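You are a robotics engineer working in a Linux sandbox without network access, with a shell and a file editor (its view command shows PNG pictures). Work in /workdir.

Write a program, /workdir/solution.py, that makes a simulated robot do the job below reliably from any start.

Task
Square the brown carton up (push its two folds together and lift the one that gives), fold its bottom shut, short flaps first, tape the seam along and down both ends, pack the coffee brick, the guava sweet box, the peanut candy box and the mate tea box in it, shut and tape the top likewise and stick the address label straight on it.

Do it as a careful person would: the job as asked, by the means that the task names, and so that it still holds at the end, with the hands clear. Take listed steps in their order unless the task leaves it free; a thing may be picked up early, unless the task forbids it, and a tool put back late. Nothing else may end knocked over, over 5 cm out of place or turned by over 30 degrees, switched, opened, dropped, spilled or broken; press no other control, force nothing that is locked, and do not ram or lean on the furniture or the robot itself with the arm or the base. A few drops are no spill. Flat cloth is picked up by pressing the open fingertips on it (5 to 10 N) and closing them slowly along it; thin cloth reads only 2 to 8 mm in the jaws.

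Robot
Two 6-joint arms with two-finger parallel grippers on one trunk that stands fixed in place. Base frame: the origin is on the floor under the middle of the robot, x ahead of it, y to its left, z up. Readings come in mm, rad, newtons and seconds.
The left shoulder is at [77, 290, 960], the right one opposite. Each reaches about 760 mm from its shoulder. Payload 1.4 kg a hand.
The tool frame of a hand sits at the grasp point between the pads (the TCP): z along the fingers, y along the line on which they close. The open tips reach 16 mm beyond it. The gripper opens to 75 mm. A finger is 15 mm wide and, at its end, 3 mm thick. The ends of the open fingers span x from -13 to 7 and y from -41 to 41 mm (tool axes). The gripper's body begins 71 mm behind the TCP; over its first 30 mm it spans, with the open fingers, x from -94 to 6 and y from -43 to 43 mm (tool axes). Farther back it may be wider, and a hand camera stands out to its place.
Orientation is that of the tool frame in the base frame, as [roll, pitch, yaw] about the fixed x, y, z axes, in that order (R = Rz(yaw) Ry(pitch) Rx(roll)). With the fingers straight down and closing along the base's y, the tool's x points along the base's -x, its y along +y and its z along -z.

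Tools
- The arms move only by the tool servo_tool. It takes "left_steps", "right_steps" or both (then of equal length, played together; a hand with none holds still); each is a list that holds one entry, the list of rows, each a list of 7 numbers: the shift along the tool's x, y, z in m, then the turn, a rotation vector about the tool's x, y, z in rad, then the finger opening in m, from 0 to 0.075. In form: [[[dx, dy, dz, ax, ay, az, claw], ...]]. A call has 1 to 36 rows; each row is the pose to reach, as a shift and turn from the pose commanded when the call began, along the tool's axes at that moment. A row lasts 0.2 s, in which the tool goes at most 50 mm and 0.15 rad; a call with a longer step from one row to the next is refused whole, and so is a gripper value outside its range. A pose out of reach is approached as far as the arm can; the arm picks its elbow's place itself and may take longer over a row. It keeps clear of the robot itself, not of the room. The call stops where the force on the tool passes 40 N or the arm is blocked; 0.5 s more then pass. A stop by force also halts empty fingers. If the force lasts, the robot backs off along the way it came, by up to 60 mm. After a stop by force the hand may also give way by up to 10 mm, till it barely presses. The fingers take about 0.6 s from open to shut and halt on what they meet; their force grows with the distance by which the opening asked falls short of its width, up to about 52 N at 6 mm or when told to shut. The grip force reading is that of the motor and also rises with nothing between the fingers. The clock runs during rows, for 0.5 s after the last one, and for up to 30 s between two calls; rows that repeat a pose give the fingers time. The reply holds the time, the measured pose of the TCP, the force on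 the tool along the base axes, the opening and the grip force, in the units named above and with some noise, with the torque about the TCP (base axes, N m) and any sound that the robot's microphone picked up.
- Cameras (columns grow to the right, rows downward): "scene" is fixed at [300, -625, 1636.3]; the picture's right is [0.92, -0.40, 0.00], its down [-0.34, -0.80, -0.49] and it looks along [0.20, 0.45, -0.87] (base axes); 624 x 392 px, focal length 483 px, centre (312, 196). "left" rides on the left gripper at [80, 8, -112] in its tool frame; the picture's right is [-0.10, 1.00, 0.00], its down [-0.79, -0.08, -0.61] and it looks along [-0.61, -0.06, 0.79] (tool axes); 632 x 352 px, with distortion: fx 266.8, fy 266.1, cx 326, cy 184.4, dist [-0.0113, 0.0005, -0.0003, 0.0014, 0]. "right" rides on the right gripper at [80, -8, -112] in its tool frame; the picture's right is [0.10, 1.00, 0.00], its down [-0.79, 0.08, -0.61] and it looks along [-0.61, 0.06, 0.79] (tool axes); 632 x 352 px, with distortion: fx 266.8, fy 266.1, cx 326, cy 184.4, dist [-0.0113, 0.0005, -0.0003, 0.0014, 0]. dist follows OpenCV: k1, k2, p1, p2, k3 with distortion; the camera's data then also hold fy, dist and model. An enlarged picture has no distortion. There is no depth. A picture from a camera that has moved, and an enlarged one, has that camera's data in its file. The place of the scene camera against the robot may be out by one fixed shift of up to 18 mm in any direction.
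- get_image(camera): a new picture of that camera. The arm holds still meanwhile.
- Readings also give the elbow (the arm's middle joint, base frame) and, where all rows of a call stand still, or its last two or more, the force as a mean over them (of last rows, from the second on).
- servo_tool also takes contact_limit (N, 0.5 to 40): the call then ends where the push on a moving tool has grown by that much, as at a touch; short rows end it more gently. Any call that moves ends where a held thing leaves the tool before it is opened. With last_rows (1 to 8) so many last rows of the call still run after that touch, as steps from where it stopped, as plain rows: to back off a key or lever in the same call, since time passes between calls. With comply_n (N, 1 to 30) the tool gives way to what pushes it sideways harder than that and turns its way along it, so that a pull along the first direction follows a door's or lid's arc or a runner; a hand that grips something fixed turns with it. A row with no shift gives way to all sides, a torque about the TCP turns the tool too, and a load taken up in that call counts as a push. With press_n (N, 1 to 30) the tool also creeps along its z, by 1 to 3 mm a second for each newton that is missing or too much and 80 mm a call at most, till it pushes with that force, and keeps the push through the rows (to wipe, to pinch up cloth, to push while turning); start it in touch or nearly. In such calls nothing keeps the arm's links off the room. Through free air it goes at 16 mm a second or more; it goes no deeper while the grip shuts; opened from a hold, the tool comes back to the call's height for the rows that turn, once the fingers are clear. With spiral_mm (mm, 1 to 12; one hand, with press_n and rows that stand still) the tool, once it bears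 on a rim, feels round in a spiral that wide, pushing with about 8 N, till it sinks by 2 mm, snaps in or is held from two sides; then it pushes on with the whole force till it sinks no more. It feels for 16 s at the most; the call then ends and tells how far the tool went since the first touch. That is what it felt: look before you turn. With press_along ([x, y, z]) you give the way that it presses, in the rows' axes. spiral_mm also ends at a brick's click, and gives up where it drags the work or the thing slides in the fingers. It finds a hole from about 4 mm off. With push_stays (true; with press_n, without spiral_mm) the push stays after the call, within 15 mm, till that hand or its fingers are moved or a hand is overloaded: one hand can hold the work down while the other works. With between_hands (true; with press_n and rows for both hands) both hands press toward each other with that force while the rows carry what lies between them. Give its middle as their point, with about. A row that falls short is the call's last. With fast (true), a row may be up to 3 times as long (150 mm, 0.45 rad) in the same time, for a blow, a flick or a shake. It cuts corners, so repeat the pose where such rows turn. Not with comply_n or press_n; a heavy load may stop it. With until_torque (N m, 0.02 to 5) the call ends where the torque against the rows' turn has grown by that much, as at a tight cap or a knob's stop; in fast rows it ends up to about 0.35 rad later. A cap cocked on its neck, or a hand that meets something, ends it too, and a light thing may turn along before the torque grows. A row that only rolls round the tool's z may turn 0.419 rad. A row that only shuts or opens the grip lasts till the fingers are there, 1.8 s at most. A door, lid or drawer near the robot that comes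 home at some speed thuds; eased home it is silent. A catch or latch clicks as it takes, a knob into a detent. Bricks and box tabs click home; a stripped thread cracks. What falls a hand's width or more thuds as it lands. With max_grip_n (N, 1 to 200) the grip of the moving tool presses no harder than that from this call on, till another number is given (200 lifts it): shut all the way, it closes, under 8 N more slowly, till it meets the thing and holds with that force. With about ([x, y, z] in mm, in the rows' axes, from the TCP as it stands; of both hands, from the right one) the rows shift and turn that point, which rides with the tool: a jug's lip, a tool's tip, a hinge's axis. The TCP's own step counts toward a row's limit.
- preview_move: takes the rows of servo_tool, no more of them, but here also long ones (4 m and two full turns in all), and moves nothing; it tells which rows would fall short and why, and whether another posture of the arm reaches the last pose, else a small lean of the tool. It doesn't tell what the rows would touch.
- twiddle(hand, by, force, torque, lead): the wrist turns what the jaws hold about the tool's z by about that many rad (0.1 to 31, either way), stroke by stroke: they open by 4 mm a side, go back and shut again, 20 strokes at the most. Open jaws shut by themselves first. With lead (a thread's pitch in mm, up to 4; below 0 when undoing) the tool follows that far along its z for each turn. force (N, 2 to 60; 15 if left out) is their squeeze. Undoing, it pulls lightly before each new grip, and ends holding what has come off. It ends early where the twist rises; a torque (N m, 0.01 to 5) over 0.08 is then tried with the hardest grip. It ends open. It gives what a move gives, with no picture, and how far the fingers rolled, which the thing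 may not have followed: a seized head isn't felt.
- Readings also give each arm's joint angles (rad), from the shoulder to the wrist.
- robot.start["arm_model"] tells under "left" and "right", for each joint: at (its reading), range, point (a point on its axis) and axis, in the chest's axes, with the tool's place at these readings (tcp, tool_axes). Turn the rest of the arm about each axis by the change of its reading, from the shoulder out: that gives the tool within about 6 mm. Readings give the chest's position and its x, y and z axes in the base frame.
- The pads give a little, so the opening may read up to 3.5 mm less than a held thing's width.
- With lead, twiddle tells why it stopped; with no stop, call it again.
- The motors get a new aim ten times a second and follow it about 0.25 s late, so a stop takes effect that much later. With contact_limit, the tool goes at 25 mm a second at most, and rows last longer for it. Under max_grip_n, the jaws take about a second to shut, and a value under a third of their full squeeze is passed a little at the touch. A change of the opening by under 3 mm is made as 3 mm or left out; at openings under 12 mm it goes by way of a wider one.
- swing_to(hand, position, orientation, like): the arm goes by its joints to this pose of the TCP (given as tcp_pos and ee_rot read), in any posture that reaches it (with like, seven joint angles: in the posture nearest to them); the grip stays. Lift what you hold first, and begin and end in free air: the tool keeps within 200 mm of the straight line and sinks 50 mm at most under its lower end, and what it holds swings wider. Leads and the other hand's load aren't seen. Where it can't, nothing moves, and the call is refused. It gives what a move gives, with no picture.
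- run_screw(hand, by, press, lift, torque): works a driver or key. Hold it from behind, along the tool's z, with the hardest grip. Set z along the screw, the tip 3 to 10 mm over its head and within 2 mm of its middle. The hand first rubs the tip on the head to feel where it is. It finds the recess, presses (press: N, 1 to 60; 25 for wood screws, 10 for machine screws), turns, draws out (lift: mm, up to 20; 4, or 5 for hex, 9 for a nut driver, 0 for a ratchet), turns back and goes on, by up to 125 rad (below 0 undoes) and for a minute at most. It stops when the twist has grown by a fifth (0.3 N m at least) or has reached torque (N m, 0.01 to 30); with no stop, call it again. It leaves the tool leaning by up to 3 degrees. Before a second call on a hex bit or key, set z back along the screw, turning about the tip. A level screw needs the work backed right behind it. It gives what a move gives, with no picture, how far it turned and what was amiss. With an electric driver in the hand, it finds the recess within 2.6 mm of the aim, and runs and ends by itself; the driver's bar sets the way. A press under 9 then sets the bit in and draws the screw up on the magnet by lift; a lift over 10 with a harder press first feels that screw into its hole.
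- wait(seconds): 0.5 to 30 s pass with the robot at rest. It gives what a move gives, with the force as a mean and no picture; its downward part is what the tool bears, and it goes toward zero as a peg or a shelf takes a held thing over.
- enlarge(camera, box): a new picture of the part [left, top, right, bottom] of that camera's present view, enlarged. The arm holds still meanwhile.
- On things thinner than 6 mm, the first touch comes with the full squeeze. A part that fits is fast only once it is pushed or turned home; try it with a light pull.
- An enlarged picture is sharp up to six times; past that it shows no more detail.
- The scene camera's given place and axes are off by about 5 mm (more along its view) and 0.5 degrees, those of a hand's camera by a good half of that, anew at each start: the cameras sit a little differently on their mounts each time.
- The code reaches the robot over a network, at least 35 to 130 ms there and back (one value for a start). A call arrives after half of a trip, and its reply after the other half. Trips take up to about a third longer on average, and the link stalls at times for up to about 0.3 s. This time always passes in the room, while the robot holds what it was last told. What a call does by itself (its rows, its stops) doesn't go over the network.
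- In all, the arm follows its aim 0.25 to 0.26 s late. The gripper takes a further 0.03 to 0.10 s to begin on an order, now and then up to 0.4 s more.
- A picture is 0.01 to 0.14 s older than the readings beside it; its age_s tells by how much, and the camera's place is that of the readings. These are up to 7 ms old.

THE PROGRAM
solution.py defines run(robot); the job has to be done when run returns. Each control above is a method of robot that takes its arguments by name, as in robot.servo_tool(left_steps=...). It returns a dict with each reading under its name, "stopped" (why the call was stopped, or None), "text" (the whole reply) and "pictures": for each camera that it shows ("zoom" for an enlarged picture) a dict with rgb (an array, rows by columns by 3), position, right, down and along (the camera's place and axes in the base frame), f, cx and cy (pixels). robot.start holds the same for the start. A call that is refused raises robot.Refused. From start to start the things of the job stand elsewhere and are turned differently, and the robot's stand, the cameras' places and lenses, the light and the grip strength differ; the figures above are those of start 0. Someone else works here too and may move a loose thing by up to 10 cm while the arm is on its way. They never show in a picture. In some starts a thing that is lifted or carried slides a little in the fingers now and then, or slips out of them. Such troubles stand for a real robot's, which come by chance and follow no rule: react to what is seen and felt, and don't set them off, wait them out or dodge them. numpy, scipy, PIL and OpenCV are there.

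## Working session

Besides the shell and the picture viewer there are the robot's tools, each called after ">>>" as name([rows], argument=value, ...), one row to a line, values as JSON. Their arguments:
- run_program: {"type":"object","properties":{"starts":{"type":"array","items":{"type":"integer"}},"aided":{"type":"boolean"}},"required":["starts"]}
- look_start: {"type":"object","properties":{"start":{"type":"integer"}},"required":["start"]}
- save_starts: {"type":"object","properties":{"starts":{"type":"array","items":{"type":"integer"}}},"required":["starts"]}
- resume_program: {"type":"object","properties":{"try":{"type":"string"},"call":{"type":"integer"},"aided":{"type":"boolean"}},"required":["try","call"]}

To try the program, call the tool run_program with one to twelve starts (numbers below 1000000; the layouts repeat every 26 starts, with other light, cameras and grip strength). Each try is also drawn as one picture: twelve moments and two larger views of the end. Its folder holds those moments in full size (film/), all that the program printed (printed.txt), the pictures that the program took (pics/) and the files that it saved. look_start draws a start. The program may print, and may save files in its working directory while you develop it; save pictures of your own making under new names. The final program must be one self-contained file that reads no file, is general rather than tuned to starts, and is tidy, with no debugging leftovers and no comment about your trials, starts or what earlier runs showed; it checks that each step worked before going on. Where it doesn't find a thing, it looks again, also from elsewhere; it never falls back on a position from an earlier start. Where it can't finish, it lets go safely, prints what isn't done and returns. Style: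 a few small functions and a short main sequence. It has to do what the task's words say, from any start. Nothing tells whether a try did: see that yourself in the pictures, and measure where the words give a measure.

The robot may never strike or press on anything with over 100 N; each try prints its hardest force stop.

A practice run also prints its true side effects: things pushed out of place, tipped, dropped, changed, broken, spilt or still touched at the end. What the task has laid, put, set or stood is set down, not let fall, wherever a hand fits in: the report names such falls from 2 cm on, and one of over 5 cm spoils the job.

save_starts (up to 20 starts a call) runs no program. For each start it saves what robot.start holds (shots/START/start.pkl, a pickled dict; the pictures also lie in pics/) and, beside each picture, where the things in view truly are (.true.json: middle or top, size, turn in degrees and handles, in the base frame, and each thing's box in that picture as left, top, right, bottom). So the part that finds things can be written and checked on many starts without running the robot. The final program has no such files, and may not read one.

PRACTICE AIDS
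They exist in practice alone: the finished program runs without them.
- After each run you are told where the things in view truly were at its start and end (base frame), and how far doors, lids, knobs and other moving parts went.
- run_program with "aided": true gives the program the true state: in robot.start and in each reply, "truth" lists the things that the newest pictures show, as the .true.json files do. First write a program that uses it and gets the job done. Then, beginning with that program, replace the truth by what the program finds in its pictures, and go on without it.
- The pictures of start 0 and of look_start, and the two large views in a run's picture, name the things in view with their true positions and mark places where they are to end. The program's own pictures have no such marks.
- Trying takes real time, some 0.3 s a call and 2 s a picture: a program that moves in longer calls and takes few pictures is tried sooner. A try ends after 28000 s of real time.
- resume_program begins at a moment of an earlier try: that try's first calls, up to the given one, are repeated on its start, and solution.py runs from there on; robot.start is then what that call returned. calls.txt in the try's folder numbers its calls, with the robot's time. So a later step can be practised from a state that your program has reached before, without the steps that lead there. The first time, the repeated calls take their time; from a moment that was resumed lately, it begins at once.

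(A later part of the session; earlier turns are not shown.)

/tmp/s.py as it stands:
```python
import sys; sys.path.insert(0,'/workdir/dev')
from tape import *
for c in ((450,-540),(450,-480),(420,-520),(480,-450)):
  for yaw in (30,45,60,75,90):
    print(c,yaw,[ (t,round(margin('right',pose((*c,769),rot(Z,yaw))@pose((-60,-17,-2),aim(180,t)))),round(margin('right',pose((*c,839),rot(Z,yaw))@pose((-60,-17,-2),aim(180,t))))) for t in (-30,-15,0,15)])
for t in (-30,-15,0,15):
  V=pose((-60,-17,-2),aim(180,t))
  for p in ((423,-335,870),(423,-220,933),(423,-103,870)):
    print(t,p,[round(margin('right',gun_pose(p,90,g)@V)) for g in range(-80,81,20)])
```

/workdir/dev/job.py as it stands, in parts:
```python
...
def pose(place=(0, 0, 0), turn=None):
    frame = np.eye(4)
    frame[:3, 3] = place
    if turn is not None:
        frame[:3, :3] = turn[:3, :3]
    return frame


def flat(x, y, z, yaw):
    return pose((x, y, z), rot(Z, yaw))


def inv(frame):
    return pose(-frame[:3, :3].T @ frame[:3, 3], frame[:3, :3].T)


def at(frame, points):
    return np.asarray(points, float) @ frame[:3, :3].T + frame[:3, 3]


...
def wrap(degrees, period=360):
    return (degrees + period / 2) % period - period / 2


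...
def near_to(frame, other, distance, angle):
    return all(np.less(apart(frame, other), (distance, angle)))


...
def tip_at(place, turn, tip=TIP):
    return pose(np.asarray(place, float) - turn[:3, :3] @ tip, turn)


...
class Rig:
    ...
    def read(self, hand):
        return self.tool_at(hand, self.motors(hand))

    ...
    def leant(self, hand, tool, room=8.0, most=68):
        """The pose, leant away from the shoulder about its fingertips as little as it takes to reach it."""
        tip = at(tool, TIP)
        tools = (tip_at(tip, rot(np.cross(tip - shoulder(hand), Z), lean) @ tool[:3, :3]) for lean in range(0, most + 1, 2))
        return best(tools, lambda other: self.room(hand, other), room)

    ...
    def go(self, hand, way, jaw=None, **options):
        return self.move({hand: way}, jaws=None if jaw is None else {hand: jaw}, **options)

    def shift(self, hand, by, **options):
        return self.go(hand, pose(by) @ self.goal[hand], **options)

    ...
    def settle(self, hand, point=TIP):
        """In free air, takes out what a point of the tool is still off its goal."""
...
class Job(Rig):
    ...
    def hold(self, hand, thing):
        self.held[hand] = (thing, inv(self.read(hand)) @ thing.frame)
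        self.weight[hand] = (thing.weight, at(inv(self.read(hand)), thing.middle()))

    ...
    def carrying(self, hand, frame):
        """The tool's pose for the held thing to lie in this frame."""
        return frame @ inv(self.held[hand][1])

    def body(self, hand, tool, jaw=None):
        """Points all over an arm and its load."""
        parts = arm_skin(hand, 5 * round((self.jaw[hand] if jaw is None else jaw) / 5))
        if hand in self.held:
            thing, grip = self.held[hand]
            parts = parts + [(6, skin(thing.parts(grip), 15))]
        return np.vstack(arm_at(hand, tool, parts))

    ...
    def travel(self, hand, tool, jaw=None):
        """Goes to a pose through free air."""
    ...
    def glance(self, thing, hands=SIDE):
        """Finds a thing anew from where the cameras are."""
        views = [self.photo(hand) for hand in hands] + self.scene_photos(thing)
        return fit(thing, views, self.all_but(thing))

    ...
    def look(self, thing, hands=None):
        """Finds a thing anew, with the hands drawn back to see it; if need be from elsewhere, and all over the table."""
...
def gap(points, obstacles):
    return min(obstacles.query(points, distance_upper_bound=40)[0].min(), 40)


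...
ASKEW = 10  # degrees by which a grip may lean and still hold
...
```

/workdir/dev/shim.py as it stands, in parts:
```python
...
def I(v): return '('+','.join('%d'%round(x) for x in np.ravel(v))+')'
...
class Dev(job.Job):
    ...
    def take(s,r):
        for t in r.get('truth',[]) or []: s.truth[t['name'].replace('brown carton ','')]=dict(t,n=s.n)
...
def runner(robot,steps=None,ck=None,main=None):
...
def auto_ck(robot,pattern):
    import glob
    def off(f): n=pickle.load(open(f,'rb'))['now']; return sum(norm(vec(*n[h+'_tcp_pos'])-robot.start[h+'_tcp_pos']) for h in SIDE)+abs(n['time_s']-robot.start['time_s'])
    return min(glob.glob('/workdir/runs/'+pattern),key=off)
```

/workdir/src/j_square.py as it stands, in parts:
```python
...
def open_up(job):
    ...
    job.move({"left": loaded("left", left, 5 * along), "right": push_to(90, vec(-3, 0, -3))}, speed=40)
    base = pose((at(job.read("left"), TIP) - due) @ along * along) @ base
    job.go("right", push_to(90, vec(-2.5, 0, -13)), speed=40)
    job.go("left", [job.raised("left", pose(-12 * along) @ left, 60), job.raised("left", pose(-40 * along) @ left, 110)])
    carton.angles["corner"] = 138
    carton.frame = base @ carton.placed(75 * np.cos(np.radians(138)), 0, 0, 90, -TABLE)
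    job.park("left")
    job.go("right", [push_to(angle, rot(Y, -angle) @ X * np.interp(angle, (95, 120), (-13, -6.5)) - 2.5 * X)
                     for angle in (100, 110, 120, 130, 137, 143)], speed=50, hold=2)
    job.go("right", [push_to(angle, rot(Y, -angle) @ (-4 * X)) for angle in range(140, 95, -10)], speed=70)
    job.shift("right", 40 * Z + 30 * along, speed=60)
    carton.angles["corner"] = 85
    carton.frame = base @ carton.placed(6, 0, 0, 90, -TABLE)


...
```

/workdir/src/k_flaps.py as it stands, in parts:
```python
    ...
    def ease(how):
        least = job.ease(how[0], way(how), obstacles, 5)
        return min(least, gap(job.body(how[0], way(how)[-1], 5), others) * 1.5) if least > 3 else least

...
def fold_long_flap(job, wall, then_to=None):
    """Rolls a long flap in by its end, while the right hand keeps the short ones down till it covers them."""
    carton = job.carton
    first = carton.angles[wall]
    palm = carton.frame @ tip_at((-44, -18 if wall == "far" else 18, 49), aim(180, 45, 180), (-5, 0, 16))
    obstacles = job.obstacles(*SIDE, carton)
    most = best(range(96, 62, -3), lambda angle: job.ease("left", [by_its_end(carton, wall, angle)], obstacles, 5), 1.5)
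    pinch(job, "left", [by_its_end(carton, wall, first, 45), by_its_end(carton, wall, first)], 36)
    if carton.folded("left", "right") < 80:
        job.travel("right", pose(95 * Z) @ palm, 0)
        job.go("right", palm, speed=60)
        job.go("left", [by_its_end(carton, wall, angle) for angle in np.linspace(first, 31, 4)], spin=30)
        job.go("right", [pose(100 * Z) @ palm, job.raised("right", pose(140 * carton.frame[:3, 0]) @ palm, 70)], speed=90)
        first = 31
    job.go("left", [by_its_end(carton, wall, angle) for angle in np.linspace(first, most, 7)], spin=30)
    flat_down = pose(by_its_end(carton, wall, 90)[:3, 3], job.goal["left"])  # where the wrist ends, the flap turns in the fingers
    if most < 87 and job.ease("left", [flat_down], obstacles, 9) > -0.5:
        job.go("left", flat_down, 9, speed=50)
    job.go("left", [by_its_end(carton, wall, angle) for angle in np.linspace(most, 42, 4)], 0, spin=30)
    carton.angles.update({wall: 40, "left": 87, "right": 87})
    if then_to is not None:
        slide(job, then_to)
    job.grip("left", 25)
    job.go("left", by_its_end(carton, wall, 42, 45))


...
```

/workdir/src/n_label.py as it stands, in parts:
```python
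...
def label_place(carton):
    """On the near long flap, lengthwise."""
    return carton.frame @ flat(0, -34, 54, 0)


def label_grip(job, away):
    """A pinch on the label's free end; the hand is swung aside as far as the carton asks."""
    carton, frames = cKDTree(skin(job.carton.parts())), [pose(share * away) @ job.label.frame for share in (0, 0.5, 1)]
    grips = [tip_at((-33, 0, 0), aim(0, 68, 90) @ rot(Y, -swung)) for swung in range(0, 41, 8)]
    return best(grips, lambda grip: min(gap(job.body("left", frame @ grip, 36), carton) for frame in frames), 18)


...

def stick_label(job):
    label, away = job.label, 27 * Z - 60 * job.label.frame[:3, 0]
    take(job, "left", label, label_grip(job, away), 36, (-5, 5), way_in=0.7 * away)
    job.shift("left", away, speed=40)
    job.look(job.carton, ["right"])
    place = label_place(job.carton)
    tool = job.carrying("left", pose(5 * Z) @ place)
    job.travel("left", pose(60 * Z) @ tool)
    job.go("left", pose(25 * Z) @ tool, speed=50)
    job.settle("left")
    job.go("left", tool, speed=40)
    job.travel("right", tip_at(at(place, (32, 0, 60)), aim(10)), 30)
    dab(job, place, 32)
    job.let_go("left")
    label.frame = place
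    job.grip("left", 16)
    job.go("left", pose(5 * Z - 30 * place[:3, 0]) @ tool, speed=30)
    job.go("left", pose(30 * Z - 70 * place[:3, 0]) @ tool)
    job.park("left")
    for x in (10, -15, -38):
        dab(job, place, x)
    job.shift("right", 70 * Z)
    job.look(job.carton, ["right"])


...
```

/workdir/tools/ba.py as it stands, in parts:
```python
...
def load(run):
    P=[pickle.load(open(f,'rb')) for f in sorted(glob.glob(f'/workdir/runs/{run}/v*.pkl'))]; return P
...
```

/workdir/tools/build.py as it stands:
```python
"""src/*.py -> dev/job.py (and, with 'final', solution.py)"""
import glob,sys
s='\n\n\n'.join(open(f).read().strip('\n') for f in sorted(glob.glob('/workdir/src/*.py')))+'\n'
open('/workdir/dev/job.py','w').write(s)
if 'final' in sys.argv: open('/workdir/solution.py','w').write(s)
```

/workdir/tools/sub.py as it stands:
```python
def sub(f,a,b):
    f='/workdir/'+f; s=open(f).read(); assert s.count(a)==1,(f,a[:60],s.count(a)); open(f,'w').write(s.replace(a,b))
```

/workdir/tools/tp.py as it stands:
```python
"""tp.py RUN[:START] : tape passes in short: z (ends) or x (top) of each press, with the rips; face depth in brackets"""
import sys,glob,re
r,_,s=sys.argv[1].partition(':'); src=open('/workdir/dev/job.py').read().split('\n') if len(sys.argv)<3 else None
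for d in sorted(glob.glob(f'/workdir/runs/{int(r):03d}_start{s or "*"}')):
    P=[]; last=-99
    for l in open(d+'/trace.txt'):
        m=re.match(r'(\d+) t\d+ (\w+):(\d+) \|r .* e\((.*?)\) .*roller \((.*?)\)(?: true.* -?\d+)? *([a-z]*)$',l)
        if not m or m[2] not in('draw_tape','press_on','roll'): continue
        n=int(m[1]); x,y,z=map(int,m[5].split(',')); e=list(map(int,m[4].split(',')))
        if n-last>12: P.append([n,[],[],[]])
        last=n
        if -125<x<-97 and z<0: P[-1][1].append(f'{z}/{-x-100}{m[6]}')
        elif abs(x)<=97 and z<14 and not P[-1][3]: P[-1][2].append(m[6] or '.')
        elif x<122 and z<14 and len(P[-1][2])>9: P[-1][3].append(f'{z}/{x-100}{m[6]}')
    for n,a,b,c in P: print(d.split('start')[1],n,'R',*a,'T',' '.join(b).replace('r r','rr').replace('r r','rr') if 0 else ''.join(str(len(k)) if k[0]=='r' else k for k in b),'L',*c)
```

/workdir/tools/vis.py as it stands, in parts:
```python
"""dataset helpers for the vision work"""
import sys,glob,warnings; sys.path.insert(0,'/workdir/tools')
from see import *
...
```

>>> resume_program(try="103_start63", call=132, aided=true)

```text
start 63: the program ran to its end; ended at 327 s after 35 calls; force stops 0; side effects: none; picture: runs/105_start63/film.png
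truly, at the start (base frame, mm): brown carton middle [398.0, -199.0, 742.0], turned -88.0 degrees; coffee brick middle [399.0, -22.0, 764.0], turned 83.0 degrees; brown carton inside top [353.0, -201.0, 818.0], turned -88.0 degrees; guava sweet box middle [416.0, 77.0, 761.0], turned 78.0 degrees; peanut candy box middle [314.0, -8.0, 763.0], turned 80.0 degrees; mate tea box middle [331.0, 91.0, 764.0], turned 84.0 degrees; address label middle [522.0, 50.0, 815.0], turned -90.0 degrees; brown carton left bottom flap middle [312.0, -177.0, 748.0], turned to 0.0 degrees (shut 90.0, open 0.0); brown carton front bottom flap middle [309.0, -202.0, 742.0], turned to 0.0 degrees (shut 90.0, open 0.0); brown carton left wall middle [397.0, -174.0, 748.0], turned to 2.0 degrees (shut 90.0, open 0.0); brown carton back bottom flap middle [313.0, -352.0, 751.0], turned to 0.0 degrees (shut 90.0, open 0.0); brown carton left top flap middle [482.0, -172.0, 748.0], turned to 0.0 degrees (shut 90.0, open 0.0); brown carton front top flap middle [486.0, -197.0, 742.0], turned to 0.0 degrees (shut 90.0, open 0.0); brown carton back wall middle [402.0, -349.0, 751.0], turned to 178.0 degrees (shut 90.0, open 0.0); pantry tray middle [365.0, 34.0, 746.0], turned 81.0 degrees; brown carton back top flap middle [491.0, -347.0, 751.0], turned to 0.0 degrees (shut 90.0, open 0.0)
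truly, at the end (base frame, mm): brown carton middle [381.0, -281.0, 742.0], turned -92.0 degrees; coffee brick middle [399.0, -22.0, 764.0], turned 83.0 degrees; guava sweet box middle [416.0, 77.0, 761.0], turned 78.0 degrees; peanut candy box middle [314.0, -8.0, 763.0], turned 80.0 degrees; mate tea box middle [331.0, 91.0, 764.0], turned 84.0 degrees; address label middle [522.0, 50.0, 815.0], turned -90.0 degrees; brown carton back bottom flap middle [291.0, -300.0, 894.0], turned to 0.1 degrees (shut 90.0, open 0.0); brown carton back wall middle [380.0, -303.0, 894.0], turned to 98.3 degrees (shut 90.0, open 0.0); brown carton right bottom flap middle [292.0, -391.0, 817.0], turned to -0.0 degrees (shut 90.0, open 0.0); brown carton left wall middle [384.0, -190.0, 818.0], turned to 81.7 degrees (shut 90.0, open 0.0); brown carton left bottom flap middle [299.0, -187.0, 818.0], turned to 0.0 degrees (shut 90.0, open 0.0); brown carton right wall middle [377.0, -394.0, 818.0], turned to 81.7 degrees (shut 90.0, open 0.0); brown carton left top flap middle [469.0, -194.0, 818.0], turned to 1.4 degrees (shut 90.0, open 0.0); brown carton back top flap middle [469.0, -306.0, 894.0], turned to 0.1 degrees (shut 90.0, open 0.0); brown carton right top flap middle [462.0, -397.0, 817.0], turned to 0.2 degrees (shut 90.0, open 0.0); brown carton front bottom flap middle [292.0, -278.0, 742.0], turned to 0.2 degrees (shut 90.0, open 0.0)
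truly, parts that move: brown carton left bottom flap turns from 90 (shut) to 0 (open) degrees: 0 at the start, 0 to 0 on the way, 0 at the end; brown carton front bottom flap turns from 90 (shut) to 0 (open) degrees: 0 at the start, 0 to 0.2 on the way, 0.2 at the end; brown carton left wall turns from 90 (shut) to 0 (open) degrees: 2 at the start, 2 to 135 on the way, 81.7 at the end; brown carton back bottom flap turns from 90 (shut) to 0 (open) degrees: 0 at the start, 0 to 0.1 on the way, 0.1 at the end; brown carton left top flap turns from 90 (shut) to 0 (open) degrees: 0 at the start, 0 to 3.7 on the way, 1.4 at the end; brown carton front top flap turns from 90 (shut) to 0 (open) degrees: 0 at the start, 0 to 0.5 on the way, 0.3 at the end; brown carton back wall turns from 90 (shut) to 0 (open) degrees: 178 at the start, 45 to 178 on the way, 98.3 at the end; brown carton back top flap turns from 90 (shut) to 0 (open) degrees: 0 at the start, 0 to 0.1 on the way, 0.1 at the end
```

```bash
cd /workdir; cat runs/105_start63/trace.txt | sed 's/carton//; s/ t90 n. r. f. l.//' | cut -c1-170; tail -3 runs/105_start63/log.txt
```

```text
69 t268  |l (335,-143,967) e(0,1,-1) F(3,-2,0) w75  
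71 t270  |r (260,-417,971) e(0,-2,1) F(1,-1,0) w75  
75 t275 meet_folds:1387 |l (369,-117,763) e(2,3,-2) F(-1,1,0) w0  
76 t279 meet_folds:1388 |r (355,-508,773) e(0,2,1) F(-1,2,0) w10  
77 t280 meet_folds:1390 |l (368,-119,764) e(1,1,-1) F(0,0,0) w0  
78 t281 meet_folds:1390 |r (356,-509,771) e(1,1,-1) F(2,-2,0) w10  
79 t283 meet_folds:1393 |l (368,-122,740) e(1,-1,0) F(0,0,1) w0 |r (358,-509,756) e(3,-3,-1) F(0,-1,1) w10  
80 t284 meet_folds:1393 |l (365,-138,740) e(-1,2,0) F(-2,4,2) w0 |r (358,-495,755) e(3,-5,-2) F(0,-4,-1) w10  
81 t286 meet_folds:1395 |l (365,-141,742) e(-5,22,-9) F(3,7,4) w0 |r (358,-492,757) e(5,-25,-13) F(-2,-7,2) w9  
82 t287 open_up:1414 |l (366,-145,746) e(-8,57,-35) F(-1,25,0) w0 |r (356,-486,755) e(10,-53,-40) F(-1,-22,3) w8  
83 t288 open_up:1414 |l (366,-145,746) e(-8,57,-35) F(-2,24,1) w0 |r (357,-486,763) e(11,-52,-40) F(0,-21,2) w8   * (390,-311,757) y-91 t91 n0 r-0 f0 l0 c9
84 t289 open_up:1414 |l (363,-141,742) e(-9,42,-24) F(3,11,8) w0 |r (358,-486,775) e(10,-40,-28) F(0,-15,3) w9   * (390,-308,761) y-90 t90 n0 r-0 f0 l0 c13
85 t290 open_up:1414 |l (363,-140,741) e(-8,28,-13) F(-1,11,4) w0 |r (357,-478,801) e(7,-29,-16) F(0,-13,3) w9   * (390,-304,774) y-90 t90 n0 r-0 f0 l0 c24
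86 t292 open_up:1414 |l (363,-139,740) e(-6,20,-9) F(-2,11,7) w0 |r (358,-458,835) e(7,-22,-10) F(0,-8,6) w9   * (390,-294,791) y-90 t90 n0 r-0 f0 l0 c40
87 t293 open_up:1414 |l (363,-139,740) e(-5,16,-6) F(2,8,8) w0 |r (358,-429,864) e(5,-15,-3) F(0,-8,8) w9   * (390,-279,806) y-90 t90 n0 r-0 f0 l0 c56
88 t295 open_up:1414 |l (363,-139,740) e(-5,14,-5) F(-2,8,4) w0 |r (358,-393,882) e(4,-8,0) F(-1,-5,10) w10   * (390,-260,816) y-90 t90 n0 r-0 f0 l0 c72
89 t296 open_up:1414 |l (364,-139,740) e(-4,13,-4) F(3,6,8) w0 |r (358,-367,889) e(3,-4,1) F(0,-4,7) w10   * (389,-246,819) y-90 t91 n0 r-0 f0 l0 c83
90 t297 open_up:1414 |l (363,-139,740) e(-4,12,-4) F(-3,10,4) w0 |r (358,-344,890) e(2,-6,1) F(0,-6,10) w10   * (390,-237,820) y-91 t90 n0 r-0 f0 l0 c92
91 t299 open_up:1421 |l (365,-180,751) e(-1,14,-6) F(-2,9,-1) w0 |r (356,-384,891) e(-1,-6,0) F(-1,-2,5) w10   * (386,-273,823) y-92 t93 n0 r-0 f0 l0 c95
92 t300 open_up:1423 |r (356,-386,889) e(-1,7,8) F(-2,-2,15) w10  
93 t302 open_up:1424 |l (362,-141,859) e(-3,-3,1) F(2,-3,0) w0   * (390,-277,819) y-91 t90 n0 r-0 f0 l0 c92
94 t308 park:1105 |l (197,488,931) e(-3,-2,1) F(0,1,0) w74  
95 t312 open_up:1428 |r (388,-269,841) e(27,6,16) F(0,-10,31) w10   * (392,-214,797) y-92 t90 n0 r-0 f0 l0 c135
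96 t315 open_up:1430 |r (364,-360,888) e(5,4,4) F(-1,0,1) w10   * (382,-265,817) y-92 t90 n0 r-0 f0 l0 c102
97 t316 open_up:1431 |r (360,-393,925) e(2,1,1) F(-3,2,0) w10   * (381,-292,818) y-92 t90 n0 r-0 f0 l0 c82
98 t322  |l (346,-139,1012) e(2,1,2) F(-3,1,-1) w74  
99 t326  |r (271,-377,1012) e(-4,0,-1) F(0,0,1) w75  
[74 t=270] L1  carton (390,-310,751) y-91 t90 n0 r-0 f0 l0 c6 e(-1,-2,0) q47
[102 t=326] L2  carton (381,-293,818) y-93 t90 n0 r-0 f0 l0 c83 e(0,-1,0) q40
real 72 s, sim 326 s, 102 calls
```

```bash
cd /workdir; python3 - <<'E'
import sys; sys.path.insert(0,'/workdir/tools')
from sub import sub
sub('src/j_square.py','(100, 110, 120, 130, 137, 143)','(100, 110, 120, 130, 140)')
E
python3 tools/build.py
cat > solution.py <<'E'
import sys; sys.path.insert(0,'/workdir/dev')
from shim import *
OPT.update(truth=False,gun=False)
def run(robot): runner(robot, range(6,10), auto_ck(robot,'103_start68/ck_5.pkl'))
E
```

```text
(no output)
```

>>> resume_program(try="103_start68", call=515, aided=true)

```text
start 68: the program ran to its end; ended at 1522 s after 204 calls; force stops 0; side effects: none; picture: runs/106_start68/film.png
truly, at the start (base frame, mm): brown carton middle [454.0, -233.0, 742.0], turned -110.0 degrees; coffee brick middle [383.0, 108.0, 764.0], turned -88.0 degrees; brown carton inside top [412.0, -217.0, 818.0], turned -110.0 degrees; guava sweet box middle [383.0, 8.0, 761.0], turned -93.0 degrees; peanut candy box middle [469.0, 109.0, 763.0], turned -91.0 degrees; mate tea box middle [469.0, 9.0, 764.0], turned -87.0 degrees; address label middle [562.0, 61.0, 815.0], turned -84.0 degrees; pantry tray middle [426.0, 58.0, 746.0], turned -90.0 degrees; brown carton left bottom flap middle [383.0, -180.0, 748.0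], turned to 0.0 degrees (shut 90.0, open 0.0); brown carton front bottom flap middle [371.0, -202.0, 742.0], turned to 0.0 degrees (shut 90.0, open 0.0); brown carton left wall middle [463.0, -209.0, 748.0], turned to 2.0 degrees (shut 90.0, open 0.0); label feeder middle [594.0, 65.0, 777.0], turned -84.0 degrees; brown carton back bottom flap middle [319.0, -343.0, 751.0], turned to 0.0 degrees (shut 90.0, open 0.0); brown carton right bottom flap middle [314.0, -368.0, 744.0], turned to -0.0 degrees (shut 90.0, open 0.0); brown carton back wall middle [402.0, -374.0, 751.0], turned to 178.0 degrees (shut 90.0, open 0.0); brown carton left top flap middle [542.0, -238.0, 748.0], turned to 0.0 degrees (shut 90.0, open 0.0)
truly, at the end (base frame, mm): brown carton middle [491.0, -159.0, 792.0], turned -54.0 degrees; address label middle [395.0, -232.0, 845.0], turned -145.0 degrees; brown carton back top flap middle [398.0, -227.0, 843.0], turned to 90.3 degrees (shut 90.0, open 0.0); brown carton right top flap middle [467.0, -256.0, 839.0], turned to 89.9 degrees (shut 90.0, open 0.0); brown carton back wall middle [367.0, -250.0, 792.0], turned to 90.0 degrees (shut 90.0, open 0.0); brown carton right wall middle [489.0, -287.0, 792.0], turned to 90.0 degrees (shut 90.0, open 0.0); brown carton front top flap middle [460.0, -182.0, 843.0], turned to 90.2 degrees (shut 90.0, open 0.0); brown carton left top flap middle [391.0, -153.0, 839.0], turned to 89.9 degrees (shut 90.0, open 0.0); brown carton left wall middle [369.0, -122.0, 792.0], turned to 90.0 degrees (shut 90.0, open 0.0); red tape gun middle [500.0, -590.0, 769.0], turned 7.0 degrees; pantry tray middle [430.0, 58.0, 746.0], turned -91.0 degrees
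truly, parts that move: brown carton left bottom flap turns from 90 (shut) to 0 (open) degrees: 0 at the start, 0 to 126.8 on the way, 89.7 at the end; brown carton front bottom flap turns from 90 (shut) to 0 (open) degrees: 0 at the start, -3.2 to 90.3 on the way, 90 at the end; brown carton left wall turns from 90 (shut) to 0 (open) degrees: 2 at the start, 2 to 135 on the way, 90 at the end; brown carton back bottom flap turns from 90 (shut) to 0 (open) degrees: 0 at the start, -12 to 90.3 on the way, 90 at the end; brown carton right bottom flap turns from 90 (shut) to 0 (open) degrees: -0 at the start, -0.3 to 130.4 on the way, 89.7 at the end; brown carton back wall turns from 90 (shut) to 0 (open) degrees: 178 at the start, 45 to 178 on the way, 90 at the end; brown carton left top flap turns from 90 (shut) to 0 (open) degrees: 0 at the start, -1.2 to 115.5 on the way, 89.9 at the end; brown carton right wall turns from 90 (shut) to 0 (open) degrees: 2 at the start, 2 to 135 on the way, 90 at the end
Once more, as the long flaps didn't shut.
```

```bash
cd /workdir; python3 tools/s.py 106; python3 tools/tp.py 106; grep "fold_long\|hold_shut" runs/106_start68/trace.txt | sed 's/carton//' | cut -c1-170
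```

```text
== 106_start68 ff ff ff re |6@570 t.tap mg 
  L55@596 hold_shut carton (425,-218,794) y-54 t0 n90 r90 f32 l90 c90 e(-5,-11,2) q33  <long flaps didn't shut.> 
  L56@606 tape carton (427,-215,794) y-55 t0 n52 r88 f30 l90 c90 e(-3,-7,2) q40  
  L57@616 hold_shut carton (425,-217,794) y-54 t0 n90 r86 f90 l90 c90 e(-4,-10,2) q37  t.tap tape 
  L60@666 tape carton (427,-211,794) y-55 t0 n90 r90 f90 l90 c90 e(-2,-7,2) q40  |7@666 t.tap mg |8@684 t.lab 
  L64@695 stick_label carton (425,-213,794) y-54 t0 n90 r90 f90 l90 c90 e(-4,-9,2) q41  
  L65@716 stick_label carton (426,-213,794) y-54 t0 n90 r90 f90 l90 c90 e(-3,-9,2) q40  
  L66@719 lb label (391,-239,848) y-56 t0 e(-4,-7,3) q47  |9@719 
 real 629 s, sim 1522 s, 719 calls ;
68 631 R T  L
530 t1146 fold_long_flap:1575 |r (387,-175,942) e(2,-1,0) F(-1,1,0) w30  
531 t1148 fold_long_flap:1576 |r (381,-172,848) e(-4,1,1) F(-2,0,6) w0   * (408,-216,792) y-86 t0 n-1 r105 f-2 l87 c92
532 t1150 fold_long_flap:1577 |l (452,-148,889) e(1,0,-1) F(0,-1,3) w3   * (408,-215,792) y-86 t0 n-1 r106 f30 l88 c92
533 t1153 fold_long_flap:1578 |r (392,-313,918) e(0,1,2) F(-1,1,0) w0   * (408,-215,792) y-86 t0 n-1 r81 f30 l88 c92
534 t1155 fold_long_flap:1580 |l (429,-147,863) e(0,1,-2) F(0,0,2) w3   * (408,-214,792) y-86 t0 n-1 r87 f67 l89 c92
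535 t1157 fold_long_flap:1584 |l (443,-149,884) e(0,-1,0) F(0,1,0) w3   * (409,-214,792) y-87 t0 n-1 r84 f42 l88 c92
536 t1158 fold_long_flap:1588 |l (443,-148,884) e(-1,0,0) F(0,0,-2) w25   * (409,-214,792) y-87 t0 n-1 r82 f34 l88 c92
537 t1159 fold_long_flap:1589 |l (433,-103,889) e(-1,1,-4) F(1,-1,0) w25  
547 t1185 fold_long_flap:1580 |l (380,-151,854) e(4,-1,8) F(2,1,2) w3   * (399,-218,798) y-90 t2 n82 r89 f24 l89 c92
548 t1188 fold_long_flap:1584 |l (357,-153,893) e(-1,-1,9) F(1,-1,0) w3   * (394,-218,796) y-91 t0 n41 r86 f24 l86 c92
550 t1191 fold_long_flap:1588 |l (352,-194,890) e(0,-2,6) F(0,-1,-1) w25   * (413,-229,792) y-55 t0 n40 r86 f24 l86 c92
551 t1192 fold_long_flap:1589 |l (325,-155,893) e(-3,-2,1) F(2,0,-1) w25  
589 t1260 hold_shut:1700 |l (404,-199,926) e(-1,-3,-2) F(0,0,0) w75  
590 t1261 hold_shut:1701 |l (407,-198,928) e(2,-2,0) F(-2,0,-1) w75  
591 t1263 hold_shut:1702 |l (409,-209,906) e(3,-13,18) F(-5,0,7) w75   * (430,-213,792) y-52 t0 n39 r86 f40 l86 c90
592 t1264 hold_shut:1703 |l (404,-210,878) e(5,-9,15) F(-4,2,8) w54   * (430,-213,792) y-52 t0 n50 r87 f36 l87 c90
593 t1269 hold_shut:1704 |l (378,-200,832) e(24,-63,61) F(-2,5,26) w55   * (430,-207,792) y-54 t0 n83 r89 f32 l89 c90
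594 t1276 hold_shut:1706 |r (357,-353,932) e(0,0,-1) F(0,-1,-1) w75   * (430,-207,792) y-54 t0 n90 r90 f32 l92 c90
608 t1301 hold_shut:1700 |l (427,-177,925) e(2,3,-3) F(0,0,0) w75  
609 t1302 hold_shut:1701 |l (429,-182,933) e(4,-2,5) F(-2,3,0) w75  
610 t1303 hold_shut:1701 |l (424,-180,926) e(-1,0,-2) F(0,0,1) w75  
611 t1304 hold_shut:1702 |l (423,-182,891) e(-2,-3,3) F(0,1,2) w75  
612 t1306 hold_shut:1703 |l (422,-192,875) e(6,-6,12) F(0,2,6) w55   * (429,-208,792) y-54 t0 n67 r88 f56 l88 c90
613 t1310 hold_shut:1704 |l (404,-183,832) e(35,-61,61) F(1,0,23) w55   * (429,-207,792) y-54 t0 n90 r90 f90 l90 c90
614 t1313 hold_shut:1706 |r (375,-345,934) e(-1,0,0) F(0,1,0) w75  
```

```bash
cd /workdir; ls; ls notes* 2>/dev/null; python3 - <<'E'
import pickle,sys
sys.path.insert(0,'dev')
from shim import *
d=pickle.load(open('runs/106_start68/ck_9.pkl','rb'))['truth']
for k,v in d.items():
    if 'label' in k or 'goal' in k or k=='brown carton' or 'inside' in k: print(k,v)
E
cat tools/tp.py
```

```text
cal
ck
dev
pics
runs
shots
solution.py
src
start0
tools
view
brown carton {'name': 'brown carton', 'centre': [491.0, -159.0, 792.0], 'size': [200.0, 101.0, 4.0], 'yaw': -54.0, 'tilt': 90, 'foot_top_z': [742.0, 843.0], 'n': 719}
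inside {'name': 'brown carton inside', 'top': [429.0, -205.0, 748.0], 'size': [188.0, 138.0], 'yaw': -54.0, 'n': 719}
address label {'name': 'address label', 'centre': [395.0, -232.0, 845.0], 'size': [70.0, 100.0, 0.0], 'yaw': -145.0, 'tilt': 0, 'foot_top_z': [844.0, 845.0], 'n': 719}
label feeder {'name': 'label feeder', 'centre': [594.0, 65.0, 777.0], 'size': [120.0, 118.0, 75.0], 'yaw': -84.0, 'tilt': 0, 'foot_top_z': [740.0, 815.0], 'n': 696}
"""tp.py RUN[:START] : tape passes in short: z (ends) or x (top) of each press, with the rips; face depth in brackets"""
import sys,glob,re
r,_,s=sys.argv[1].partition(':'); src=open('/workdir/dev/job.py').read().split('\n') if len(sys.argv)<3 else None
for d in sorted(glob.glob(f'/workdir/runs/{int(r):03d}_start{s or "*"}')):
    P=[]; last=-99
    for l in open(d+'/trace.txt'):
        m=re.match(r'(\d+) t\d+ (\w+):(\d+) \|r .* e\((.*?)\) .*roller \((.*?)\)(?: true.* -?\d+)? *([a-z]*)$',l)
        if not m or m[2] not in('draw_tape','press_on','roll'): continue
        n=int(m[1]); x,y,z=map(int,m[5].split(',')); e=list(map(int,m[4].split(',')))
        if n-last>12: P.append([n,[],[],[]])
        last=n
        if -125<x<-97 and z<0: P[-1][1].append(f'{z}/{-x-100}{m[6]}')
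        elif abs(x)<=97 and z<14 and not P[-1][3]: P[-1][2].append(m[6] or '.')
        elif x<122 and z<14 and len(P[-1][2])>9: P[-1][3].append(f'{z}/{x-100}{m[6]}')
    for n,a,b,c in P: print(d.split('start')[1],n,'R',*a,'T',' '.join(b).replace('r r','rr').replace('r r','rr') if 0 else ''.join(str(len(k)) if k[0]=='r' else k for k in b),'L',*c)
```

```bash
cd /workdir; sed -i "s/^    for l in open(d+'\/trace.txt'):/    for l in open(d+'\/trace.txt'):\n        l=l.split('*')[0].rstrip()/" tools/tp.py; python3 tools/tp.py 106; ls pics view ck | head -40
```

```text
68 625 R -50/9r -35/9r -17/9r T 1111111211 L -15/9r -29/9r -48/10r
ck:
f1.pkl
f2.pkl
f3.pkl
f4.pkl
fl0.pkl
fl1.pkl
g3.pkl
g4.pkl
g5.pkl
gun0.pkl
gun1.pkl
gun2.pkl
gun3.pkl
l0.pkl
l1.pkl
l2.pkl
packed.pkl
pin0.pkl
q0.pkl
q1.pkl
rp0.pkl
sq0.pkl
sq0b.pkl
sq0c.pkl
sq1.pkl
sq2.pkl
sq3.pkl
t0.pkl
t1.pkl
t2.pkl
t3.pkl
t4.pkl
t5.pkl
t6.pkl
t7.pkl
t8.pkl
up0.pkl
up034.pkl
up1.pkl
```

View /workdir/runs/106_start68/film.png

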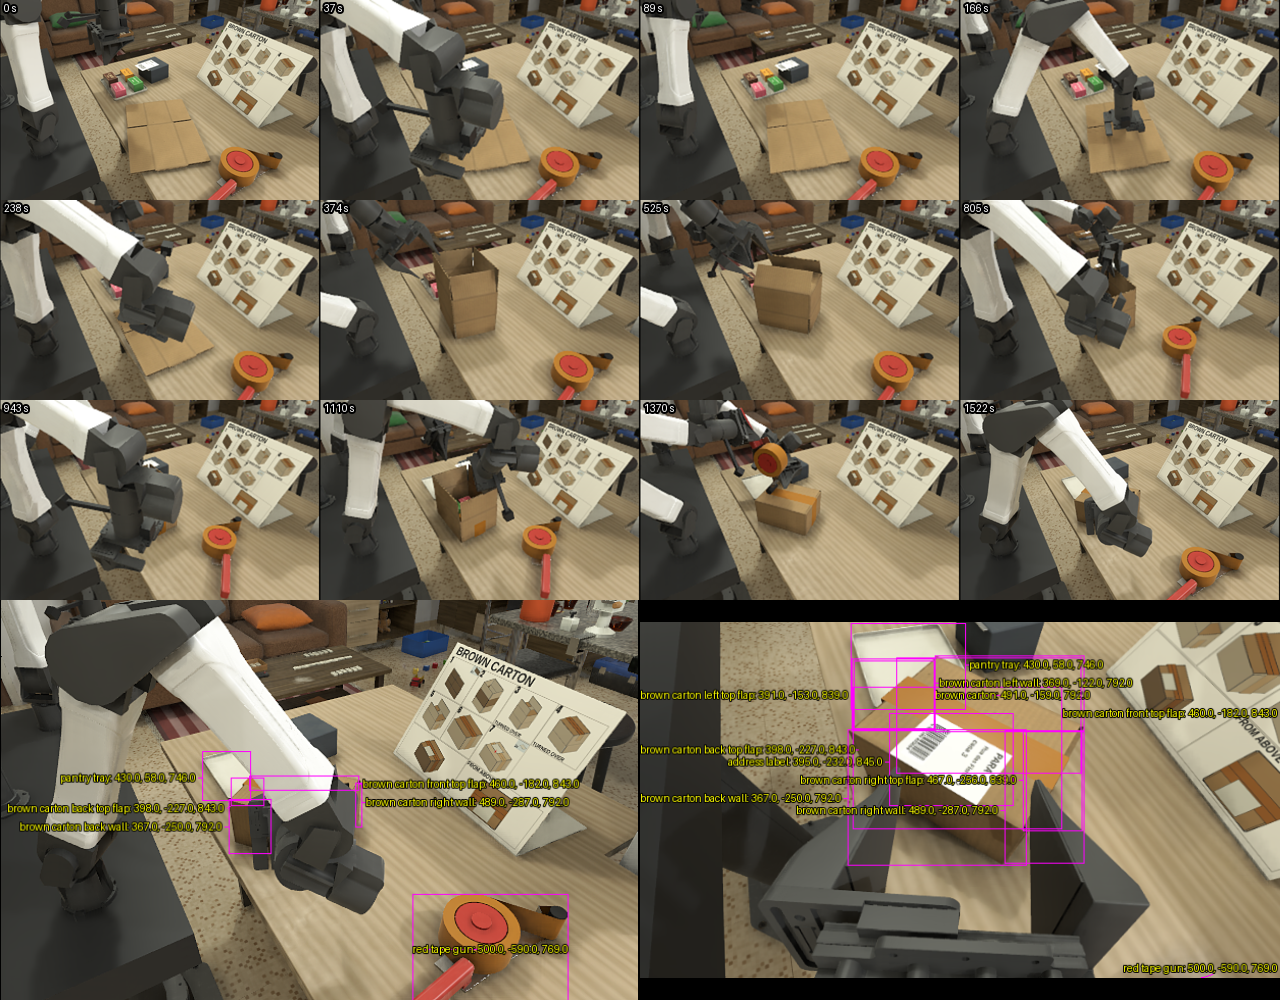

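```bash
cd /workdir; cat > /tmp/e.py <<'E'
import sys; sys.path.insert(0,'/workdir/tools')
from sub import sub
sub('src/k_flaps.py','job.ease("left", [flat_down], obstacles, 9) > -0.5:\n        job.go("left", flat_down,','gap(job.body("left", flat_down, 9), obstacles) > 4:\n        job.go("left", job.leant("left", flat_down, 0, ASKEW),')
s=open('src/n_label.py').read(); a=s.index('def stick_label'); b=s.index('    job.travel("right", tip_at(at(place')
s=s[:a]+'''def offer_label(job, place):
    """Brings the label over its place, and sees how it lies in the fingers. Gives the pose that lays it on."""
    over = pose(22 * Z) @ place
    job.travel("left", job.carrying("left", pose(40 * Z) @ over))
    job.go("left", job.carrying("left", over), speed=50)
    job.settle("left")
    if job.glance(job.label, ["right"]) and near_to(job.label.frame, over, 25, 25):
        job.hold("left", job.label)
    return job.carrying("left", pose(5 * Z) @ place)


def stick_label(job):
    label, away = job.label, 27 * Z - 60 * job.label.frame[:3, 0]
    take(job, "left", label, label_grip(job, away), 36, (-5, 5), way_in=0.7 * away)
    job.shift("left", away, speed=40)
    job.look(job.carton, ["right"])
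    place = label_place(job.carton)
    tool = offer_label(job, place)
    job.go("left", [pose(15 * Z) @ tool, tool], speed=40)
'''+s[b:]
open('src/n_label.py','w').write(s.replace('flat(0, -34, 54, 0)','flat(0, -33, 54, 0)'))
E
python3 /tmp/e.py; python3 tools/build.py
cat > tools/lab.py <<'E'
"""lab.py RUN... : the label's true place on the carton, and the goods'"""
import sys,glob; sys.path.insert(0,'/workdir/dev')
from shim import *
for r in sys.argv[1:]:
  for f in sorted(glob.glob(f'/workdir/runs/{r}_*/ck_9.pkl')):
    T=pickle.load(open(f,'rb'))['truth']; c=T['brown carton']; F=flat(*c['centre'],c['yaw'])@pose(-76.75*Y); L=T['address label']
    print(f.split('/')[-2],I(at(inv(F),L['centre'])),wrap(L['yaw']+90-c['yaw'],180),L['tilt'],end=' | ')
print()
E
python3 tools/lab.py 102 103 106; cp dev/runner.py solution.py; cat solution.py
```

```text
102_start57 (2,-34,53) -1.0 0 | 102_start60 (3,-36,53) 0.0 0 | 102_start62 (5,-41,53) -1.0 0 | 102_start66 (1,-47,53) -2.0 0 | 102_start68 (-3,-39,53) -1.0 0 | 102_start70 (0,-38,53) -2.0 0 | 102_start74 (7,-49,53) -1.0 0 | 103_start53 (2,-45,53) -2.0 0 | 103_start55 (1,-47,53) -1.0 0 | 103_start58 (2,-32,53) -4.0 0 | 103_start59 (2,-40,53) 1.0 0 | 103_start75 (11,-41,53) -1.0 0 | 106_start68 (3,-44,53) -1.0 0 | 
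import sys; sys.path.insert(0,'/workdir/dev')
from shim import *
OPT.update(truth=False,gun=False)
def run(robot): runner(robot, range(0,10))
```

```bash
cd /workdir; cat src/e_calibrate.py; cat tools/cale.py | head -60
```

```text
# ---------------------------------------------------------------- calibration

# Where the left hand takes its pictures (x, y, z, heading, tilt, roll); the right one mirrors it.
SURVEY = [(310, 380, 930, -10, 0, 0), (310, 380, 900, -25, 60, 0), (470, 380, 900, -25, 60, 45),
          (310, 380, 1110, 0, 40, 90), (390, 180, 900, 25, 60, 45), (390, 80, 900, -25, 60, 45),
          (310, 80, 1110, 0, 40, 90), (350, 60, 960, 0, 5, 0), (310, -20, 1110, 0, 40, -45),
          (470, -120, 1110, -25, 60, -90), (390, -20, 1040, -25, 20, -90), (310, 280, 970, -75, 60, -90),
          (390, 380, 970, -75, 20, -90), (310, 280, 900, -75, 60, 0)]
# The usual errors of an arm's joint zeros, of its camera's place and turn, and of its TCP in the middle of its range.
ARM_SPREAD = vec(0.5, 0.6, 0.5, 3.5, 1.5, 5, 3, 3, 4, 0.3, 0.3, 0.3, 2.5, 3.5, 1.5)
SCENE_SPREAD = vec(8, 8, 10, 0.6, 0.6, 0.6)
VIEW_SPREAD = vec(0.6, 0.6, 0.6, 0.15, 0.15, 0.15)


def parked(hand):
    return tip_at((200, 490 * SIDE[hand], 930), aim(50 * SIDE[hand]))


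def survey(rig, aside=0):
    """Pictures of the table from many postures of both hands, and from the scene camera."""
    for hand in SIDE:
        rig.swing(hand, parked(hand))
    views = [rig.photo("scene")]
    height, width = views[0].free.shape
    views += [rig.photo("scene", [x, y, x + width // 2, y + height // 2])
              for x in (0, width // 2) for y in (0, height // 2)]
    for hand, s in SIDE.items():
        for x, y, z, toward, tilt, roll in SURVEY:
            rig.swing(hand, pose((x, s * (y + aside), z), aim(s * toward, tilt, s * roll)), hold=3)
            views.append(rig.photo(hand))
        rig.swing(hand, parked(hand))
    return views


def features(view):
    sift = cv2.SIFT_create(1500, contrastThreshold=0.02, enable_precise_upscale=True)
    spots, looks = sift.detectAndCompute(cv2.cvtColor(view.rgb, cv2.COLOR_RGB2GRAY), view.free)
    if looks is None:
        return np.zeros((0, 3)), np.zeros((0, 128), np.float32)
    return view.rays([spot.pt for spot in spots]), np.sqrt(looks / looks.sum(1, keepdims=True))


def matches(first, second, frames, slack):
    """Pairs of features that look alike, and whose rays miss each other by less than slack (rad)."""
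    (rays, looks), (other_rays, other_looks) = first, second
    base = frames[1][:3, 3] - frames[0][:3, 3]
    if min(len(rays), len(other_rays)) < 12 or norm(base) < 20 or frames[0][:3, 2] @ frames[1][:3, 2] < 0.2:
        return np.zeros((2, 0), int)
    miss = np.abs(unit(np.cross(base, rays @ frames[0][:3, :3].T)) @ frames[1][:3, :3] @ other_rays.T)
    alike = np.where(miss < 5 * slack, looks @ other_looks.T, 0)
    mine, theirs = np.arange(len(rays)), alike.argmax(1)
    next_best, best = 2 - 2 * np.partition(alike, -2, axis=1)[:, -2:].T
    good = (best < np.minimum(0.64 * next_best, 0.3)) & (alike.argmax(0)[theirs] == mine) & (miss[mine, theirs] < slack)
    pairs = np.array([mine[good], theirs[good]])
    if slack < 0.05:
        return pairs
    if pairs.shape[1] >= 12:
        a, b = rays[pairs[0]], other_rays[pairs[1]]
        agree = cv2.findEssentialMat(a[:, :2] / a[:, 2:], b[:, :2] / b[:, 2:], np.eye(3), cv2.USAC_MAGSAC, 0.999, 0.004)[1]
        if agree is not None and agree.sum() >= 12:
            return pairs[:, agree.ravel() > 0]
    return pairs[:, :0]


def sightings(found, frames, slack):
    """For each sighting of a point that three pictures or more show: the picture, the point and the ray."""
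    counts = [len(rays) for rays, _ in found]
    first = np.cumsum([0] + counts)
    pairs = np.hstack([matches(found[a], found[b], frames[[a, b]], slack) + first[[a, b], None]
                       for a in range(len(found)) for b in range(a)])
    point = connected_components(coo_matrix((np.ones(pairs.shape[1]), pairs), (first[-1], first[-1])), False)[1]
    picture = np.repeat(np.arange(len(found)), counts)
    pictures = np.bincount(np.unique([point, picture], axis=1)[0])
    good = ((pictures >= 3) & (pictures >= 0.9 * np.bincount(point)))[point]
    return picture[good], np.unique(point[good], return_inverse=True)[1], np.vstack([rays for rays, _ in found])[good]


def summed(index, values, count):
    total = np.zeros((count, *values.shape[1:]))
    np.add.at(total, index, values)
    return total


def bundle(frames, seen, scale):
    """The normal equations for small shifts and turns of all cameras, with the points eliminated; and the points."""
    picture, point, rays = seen
    count, points = len(frames), point.max() + 1
    eyes, rays = frames[picture, :3, 3], np.einsum("nij,nj->ni", frames[picture, :3, :3], rays)
    across = np.eye(3) - rays[:, :, None] * rays[:, None]
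    trust, far = np.ones(len(rays)), np.full(len(rays), 500.0)
    for _ in range(5):
        pull = (across + 1e-7 * np.eye(3)) * (trust / far ** 2)[:, None, None]
        places = np.linalg.solve(summed(point, pull, points), summed(point, pull @ (eyes + far[:, None] * rays)[..., None], points))
        way = places[point, :, 0] - eyes
        far, error = np.maximum(norm(way), 50), unit(way) - rays
        trust = 1 / (1 + (norm(error) / scale) ** 2) / 0.002 ** 2
    way = unit(way)
    by_point = (np.eye(3) - way[:, :, None] * way[:, None]) / far[:, None, None]
    by_camera = np.concatenate([-by_point, np.radians(np.cross(np.eye(3), way[:, None]))], axis=2)
    on_point, on_camera = (part.transpose(0, 2, 1) * trust[:, None, None] for part in (by_point, by_camera))
    cover = np.linalg.inv(summed(point, on_point @ by_point, points) + 1e-9 * np.eye(3))
    mixed = summed(point * count + picture, on_camera @ by_point, points * count).reshape(points, 6 * count, 3)
    taken = (mixed @ cover).transpose(1, 0, 2).reshape(6 * count, -1)
    matrix = block_diag(*summed(picture, on_camera @ by_camera, count)) - taken @ mixed.transpose(0, 2, 1).reshape(-1, 6 * count)
    gradient = summed(picture, on_camera @ error[..., None], count).ravel()
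    gradient -= taken @ summed(point, on_point @ error[..., None], points).ravel()
    sure = (np.bincount(point, norm(error) > 0.004) == 0) & (np.trace(cover, axis1=1, axis2=2) < 50)
    return matrix, gradient, places[sure, :, 0]


def calibrate(rig, views):
    """Finds the joints' zero errors and the cameras' true places from the points that the pictures share; gives these."""
    def frames_for(values):
        for hand, part in zip(SIDE, values[:30].reshape(2, 15)):
            rig.zero[hand], rig.mount[hand] = np.radians(part[:6]), pose(part[6:9], spun(np.radians(part[9:12])))
            middle = pose((400, 200 * SIDE[hand], 850), DOWN)
            rig.base[hand] += middle[:3, 3] + part[12:] - rig.tool_at(hand, ik(hand, middle))[:3, 3]
        rig.mount["scene"] = pose(values[30:33], spun(np.radians(values[33:36])))
        frames = np.array([rig.camera_pose(view) for view in views])
        frames[:, :3, 3] += values[36:].reshape(-1, 6)[:, :3]
        frames[:, :3, :3] = Rotation.from_rotvec(values[36:].reshape(-1, 6)[:, 3:], degrees=True).as_matrix() @ frames[:, :3, :3]
        return frames

    spread = np.concatenate([ARM_SPREAD, ARM_SPREAD, SCENE_SPREAD,
                             *(VIEW_SPREAD * (1 if view.camera in SIDE else 0.01) for view in views)])
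    values, found = np.zeros(len(spread)), [features(view) for view in views]
    for slack, scales in ((0.2, (0.1, 0.05, 0.03, 0.02, 0.01, 0.005, 0.003)), (0.006, (0.005, 0.003, 0.002, 0.002, 0.002))):
        frames = frames_for(values)
        seen = sightings(found, frames, slack)
        if len(seen[0]) < 200:
            raise Trouble("the pictures have too little in common to calibrate the arms")
        nudged = [frames_for(values + 0.1 * step) for step in np.eye(len(values))[:36]]
        slopes = [np.concatenate([(*(b - a)[:3, 3], *np.degrees(rotvec(b @ inv(a)))) for a, b in zip(frames, other)])
                  for other in nudged]
        slopes = np.hstack([np.transpose(slopes) / 0.1, np.eye(6 * len(views))])
        for scale in scales:
            matrix, gradient, points = bundle(frames_for(values), seen, scale)
            values -= np.linalg.solve(slopes.T @ matrix @ slopes + np.diag(spread ** -2), slopes.T @ gradient + values / spread ** 2)
    for view, frame in zip(views, frames_for(values)):
        view.frame = frame
    for hand in SIDE:
        rig.goal[hand] = rig.tool_at(hand, rig.aimed[hand])
    return points
import sys; sys.path.insert(0,'/workdir/dev')
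from shim import *
import glob
R=[]
for f in glob.glob('/workdir/runs/*/ck_0.pkl'):
    d=os.path.dirname(f); run,st=os.path.basename(d).split('_start')
    if int(run)<int(sys.argv[1]): continue
    E=np.array([[int(x) for x in m.split(',')] for m in re.findall(r'\] L\d+ .* e\(([-\d,]+)\).* q[2-9]',open(d+'/log.txt').read())])
    if len(E)<12: continue
    c=pickle.load(open(f,'rb')); r=np.sort(norm(E[:,:2]))
    R.append((int(st)%26,run,st,*[I(10*np.degrees(c['zero'][h][3:])) for h in SIDE],'mean',I(np.median(E,0)[:2]),'p50 %.0f p90 %.0f'%(np.median(r),r[int(.9*len(r))])))
for r in sorted(R): print(*r)
```

```bash
cd /workdir; grep "CK [78]" runs/103_start55/log.txt runs/102_start74/log.txt; cat > solution.py <<'E'
import sys; sys.path.insert(0,'/workdir/dev')
from shim import *
OPT.update(truth=False,gun=False)
def run(robot): runner(robot, range(9,10), auto_ck(robot,'103_start55/ck_8.pkl'))
E
```

```text
runs/103_start55/log.txt:CK 7 call 672
runs/103_start55/log.txt:CK 8 call 720
runs/102_start74/log.txt:CK 7 call 541
runs/102_start74/log.txt:CK 8 call 559
```

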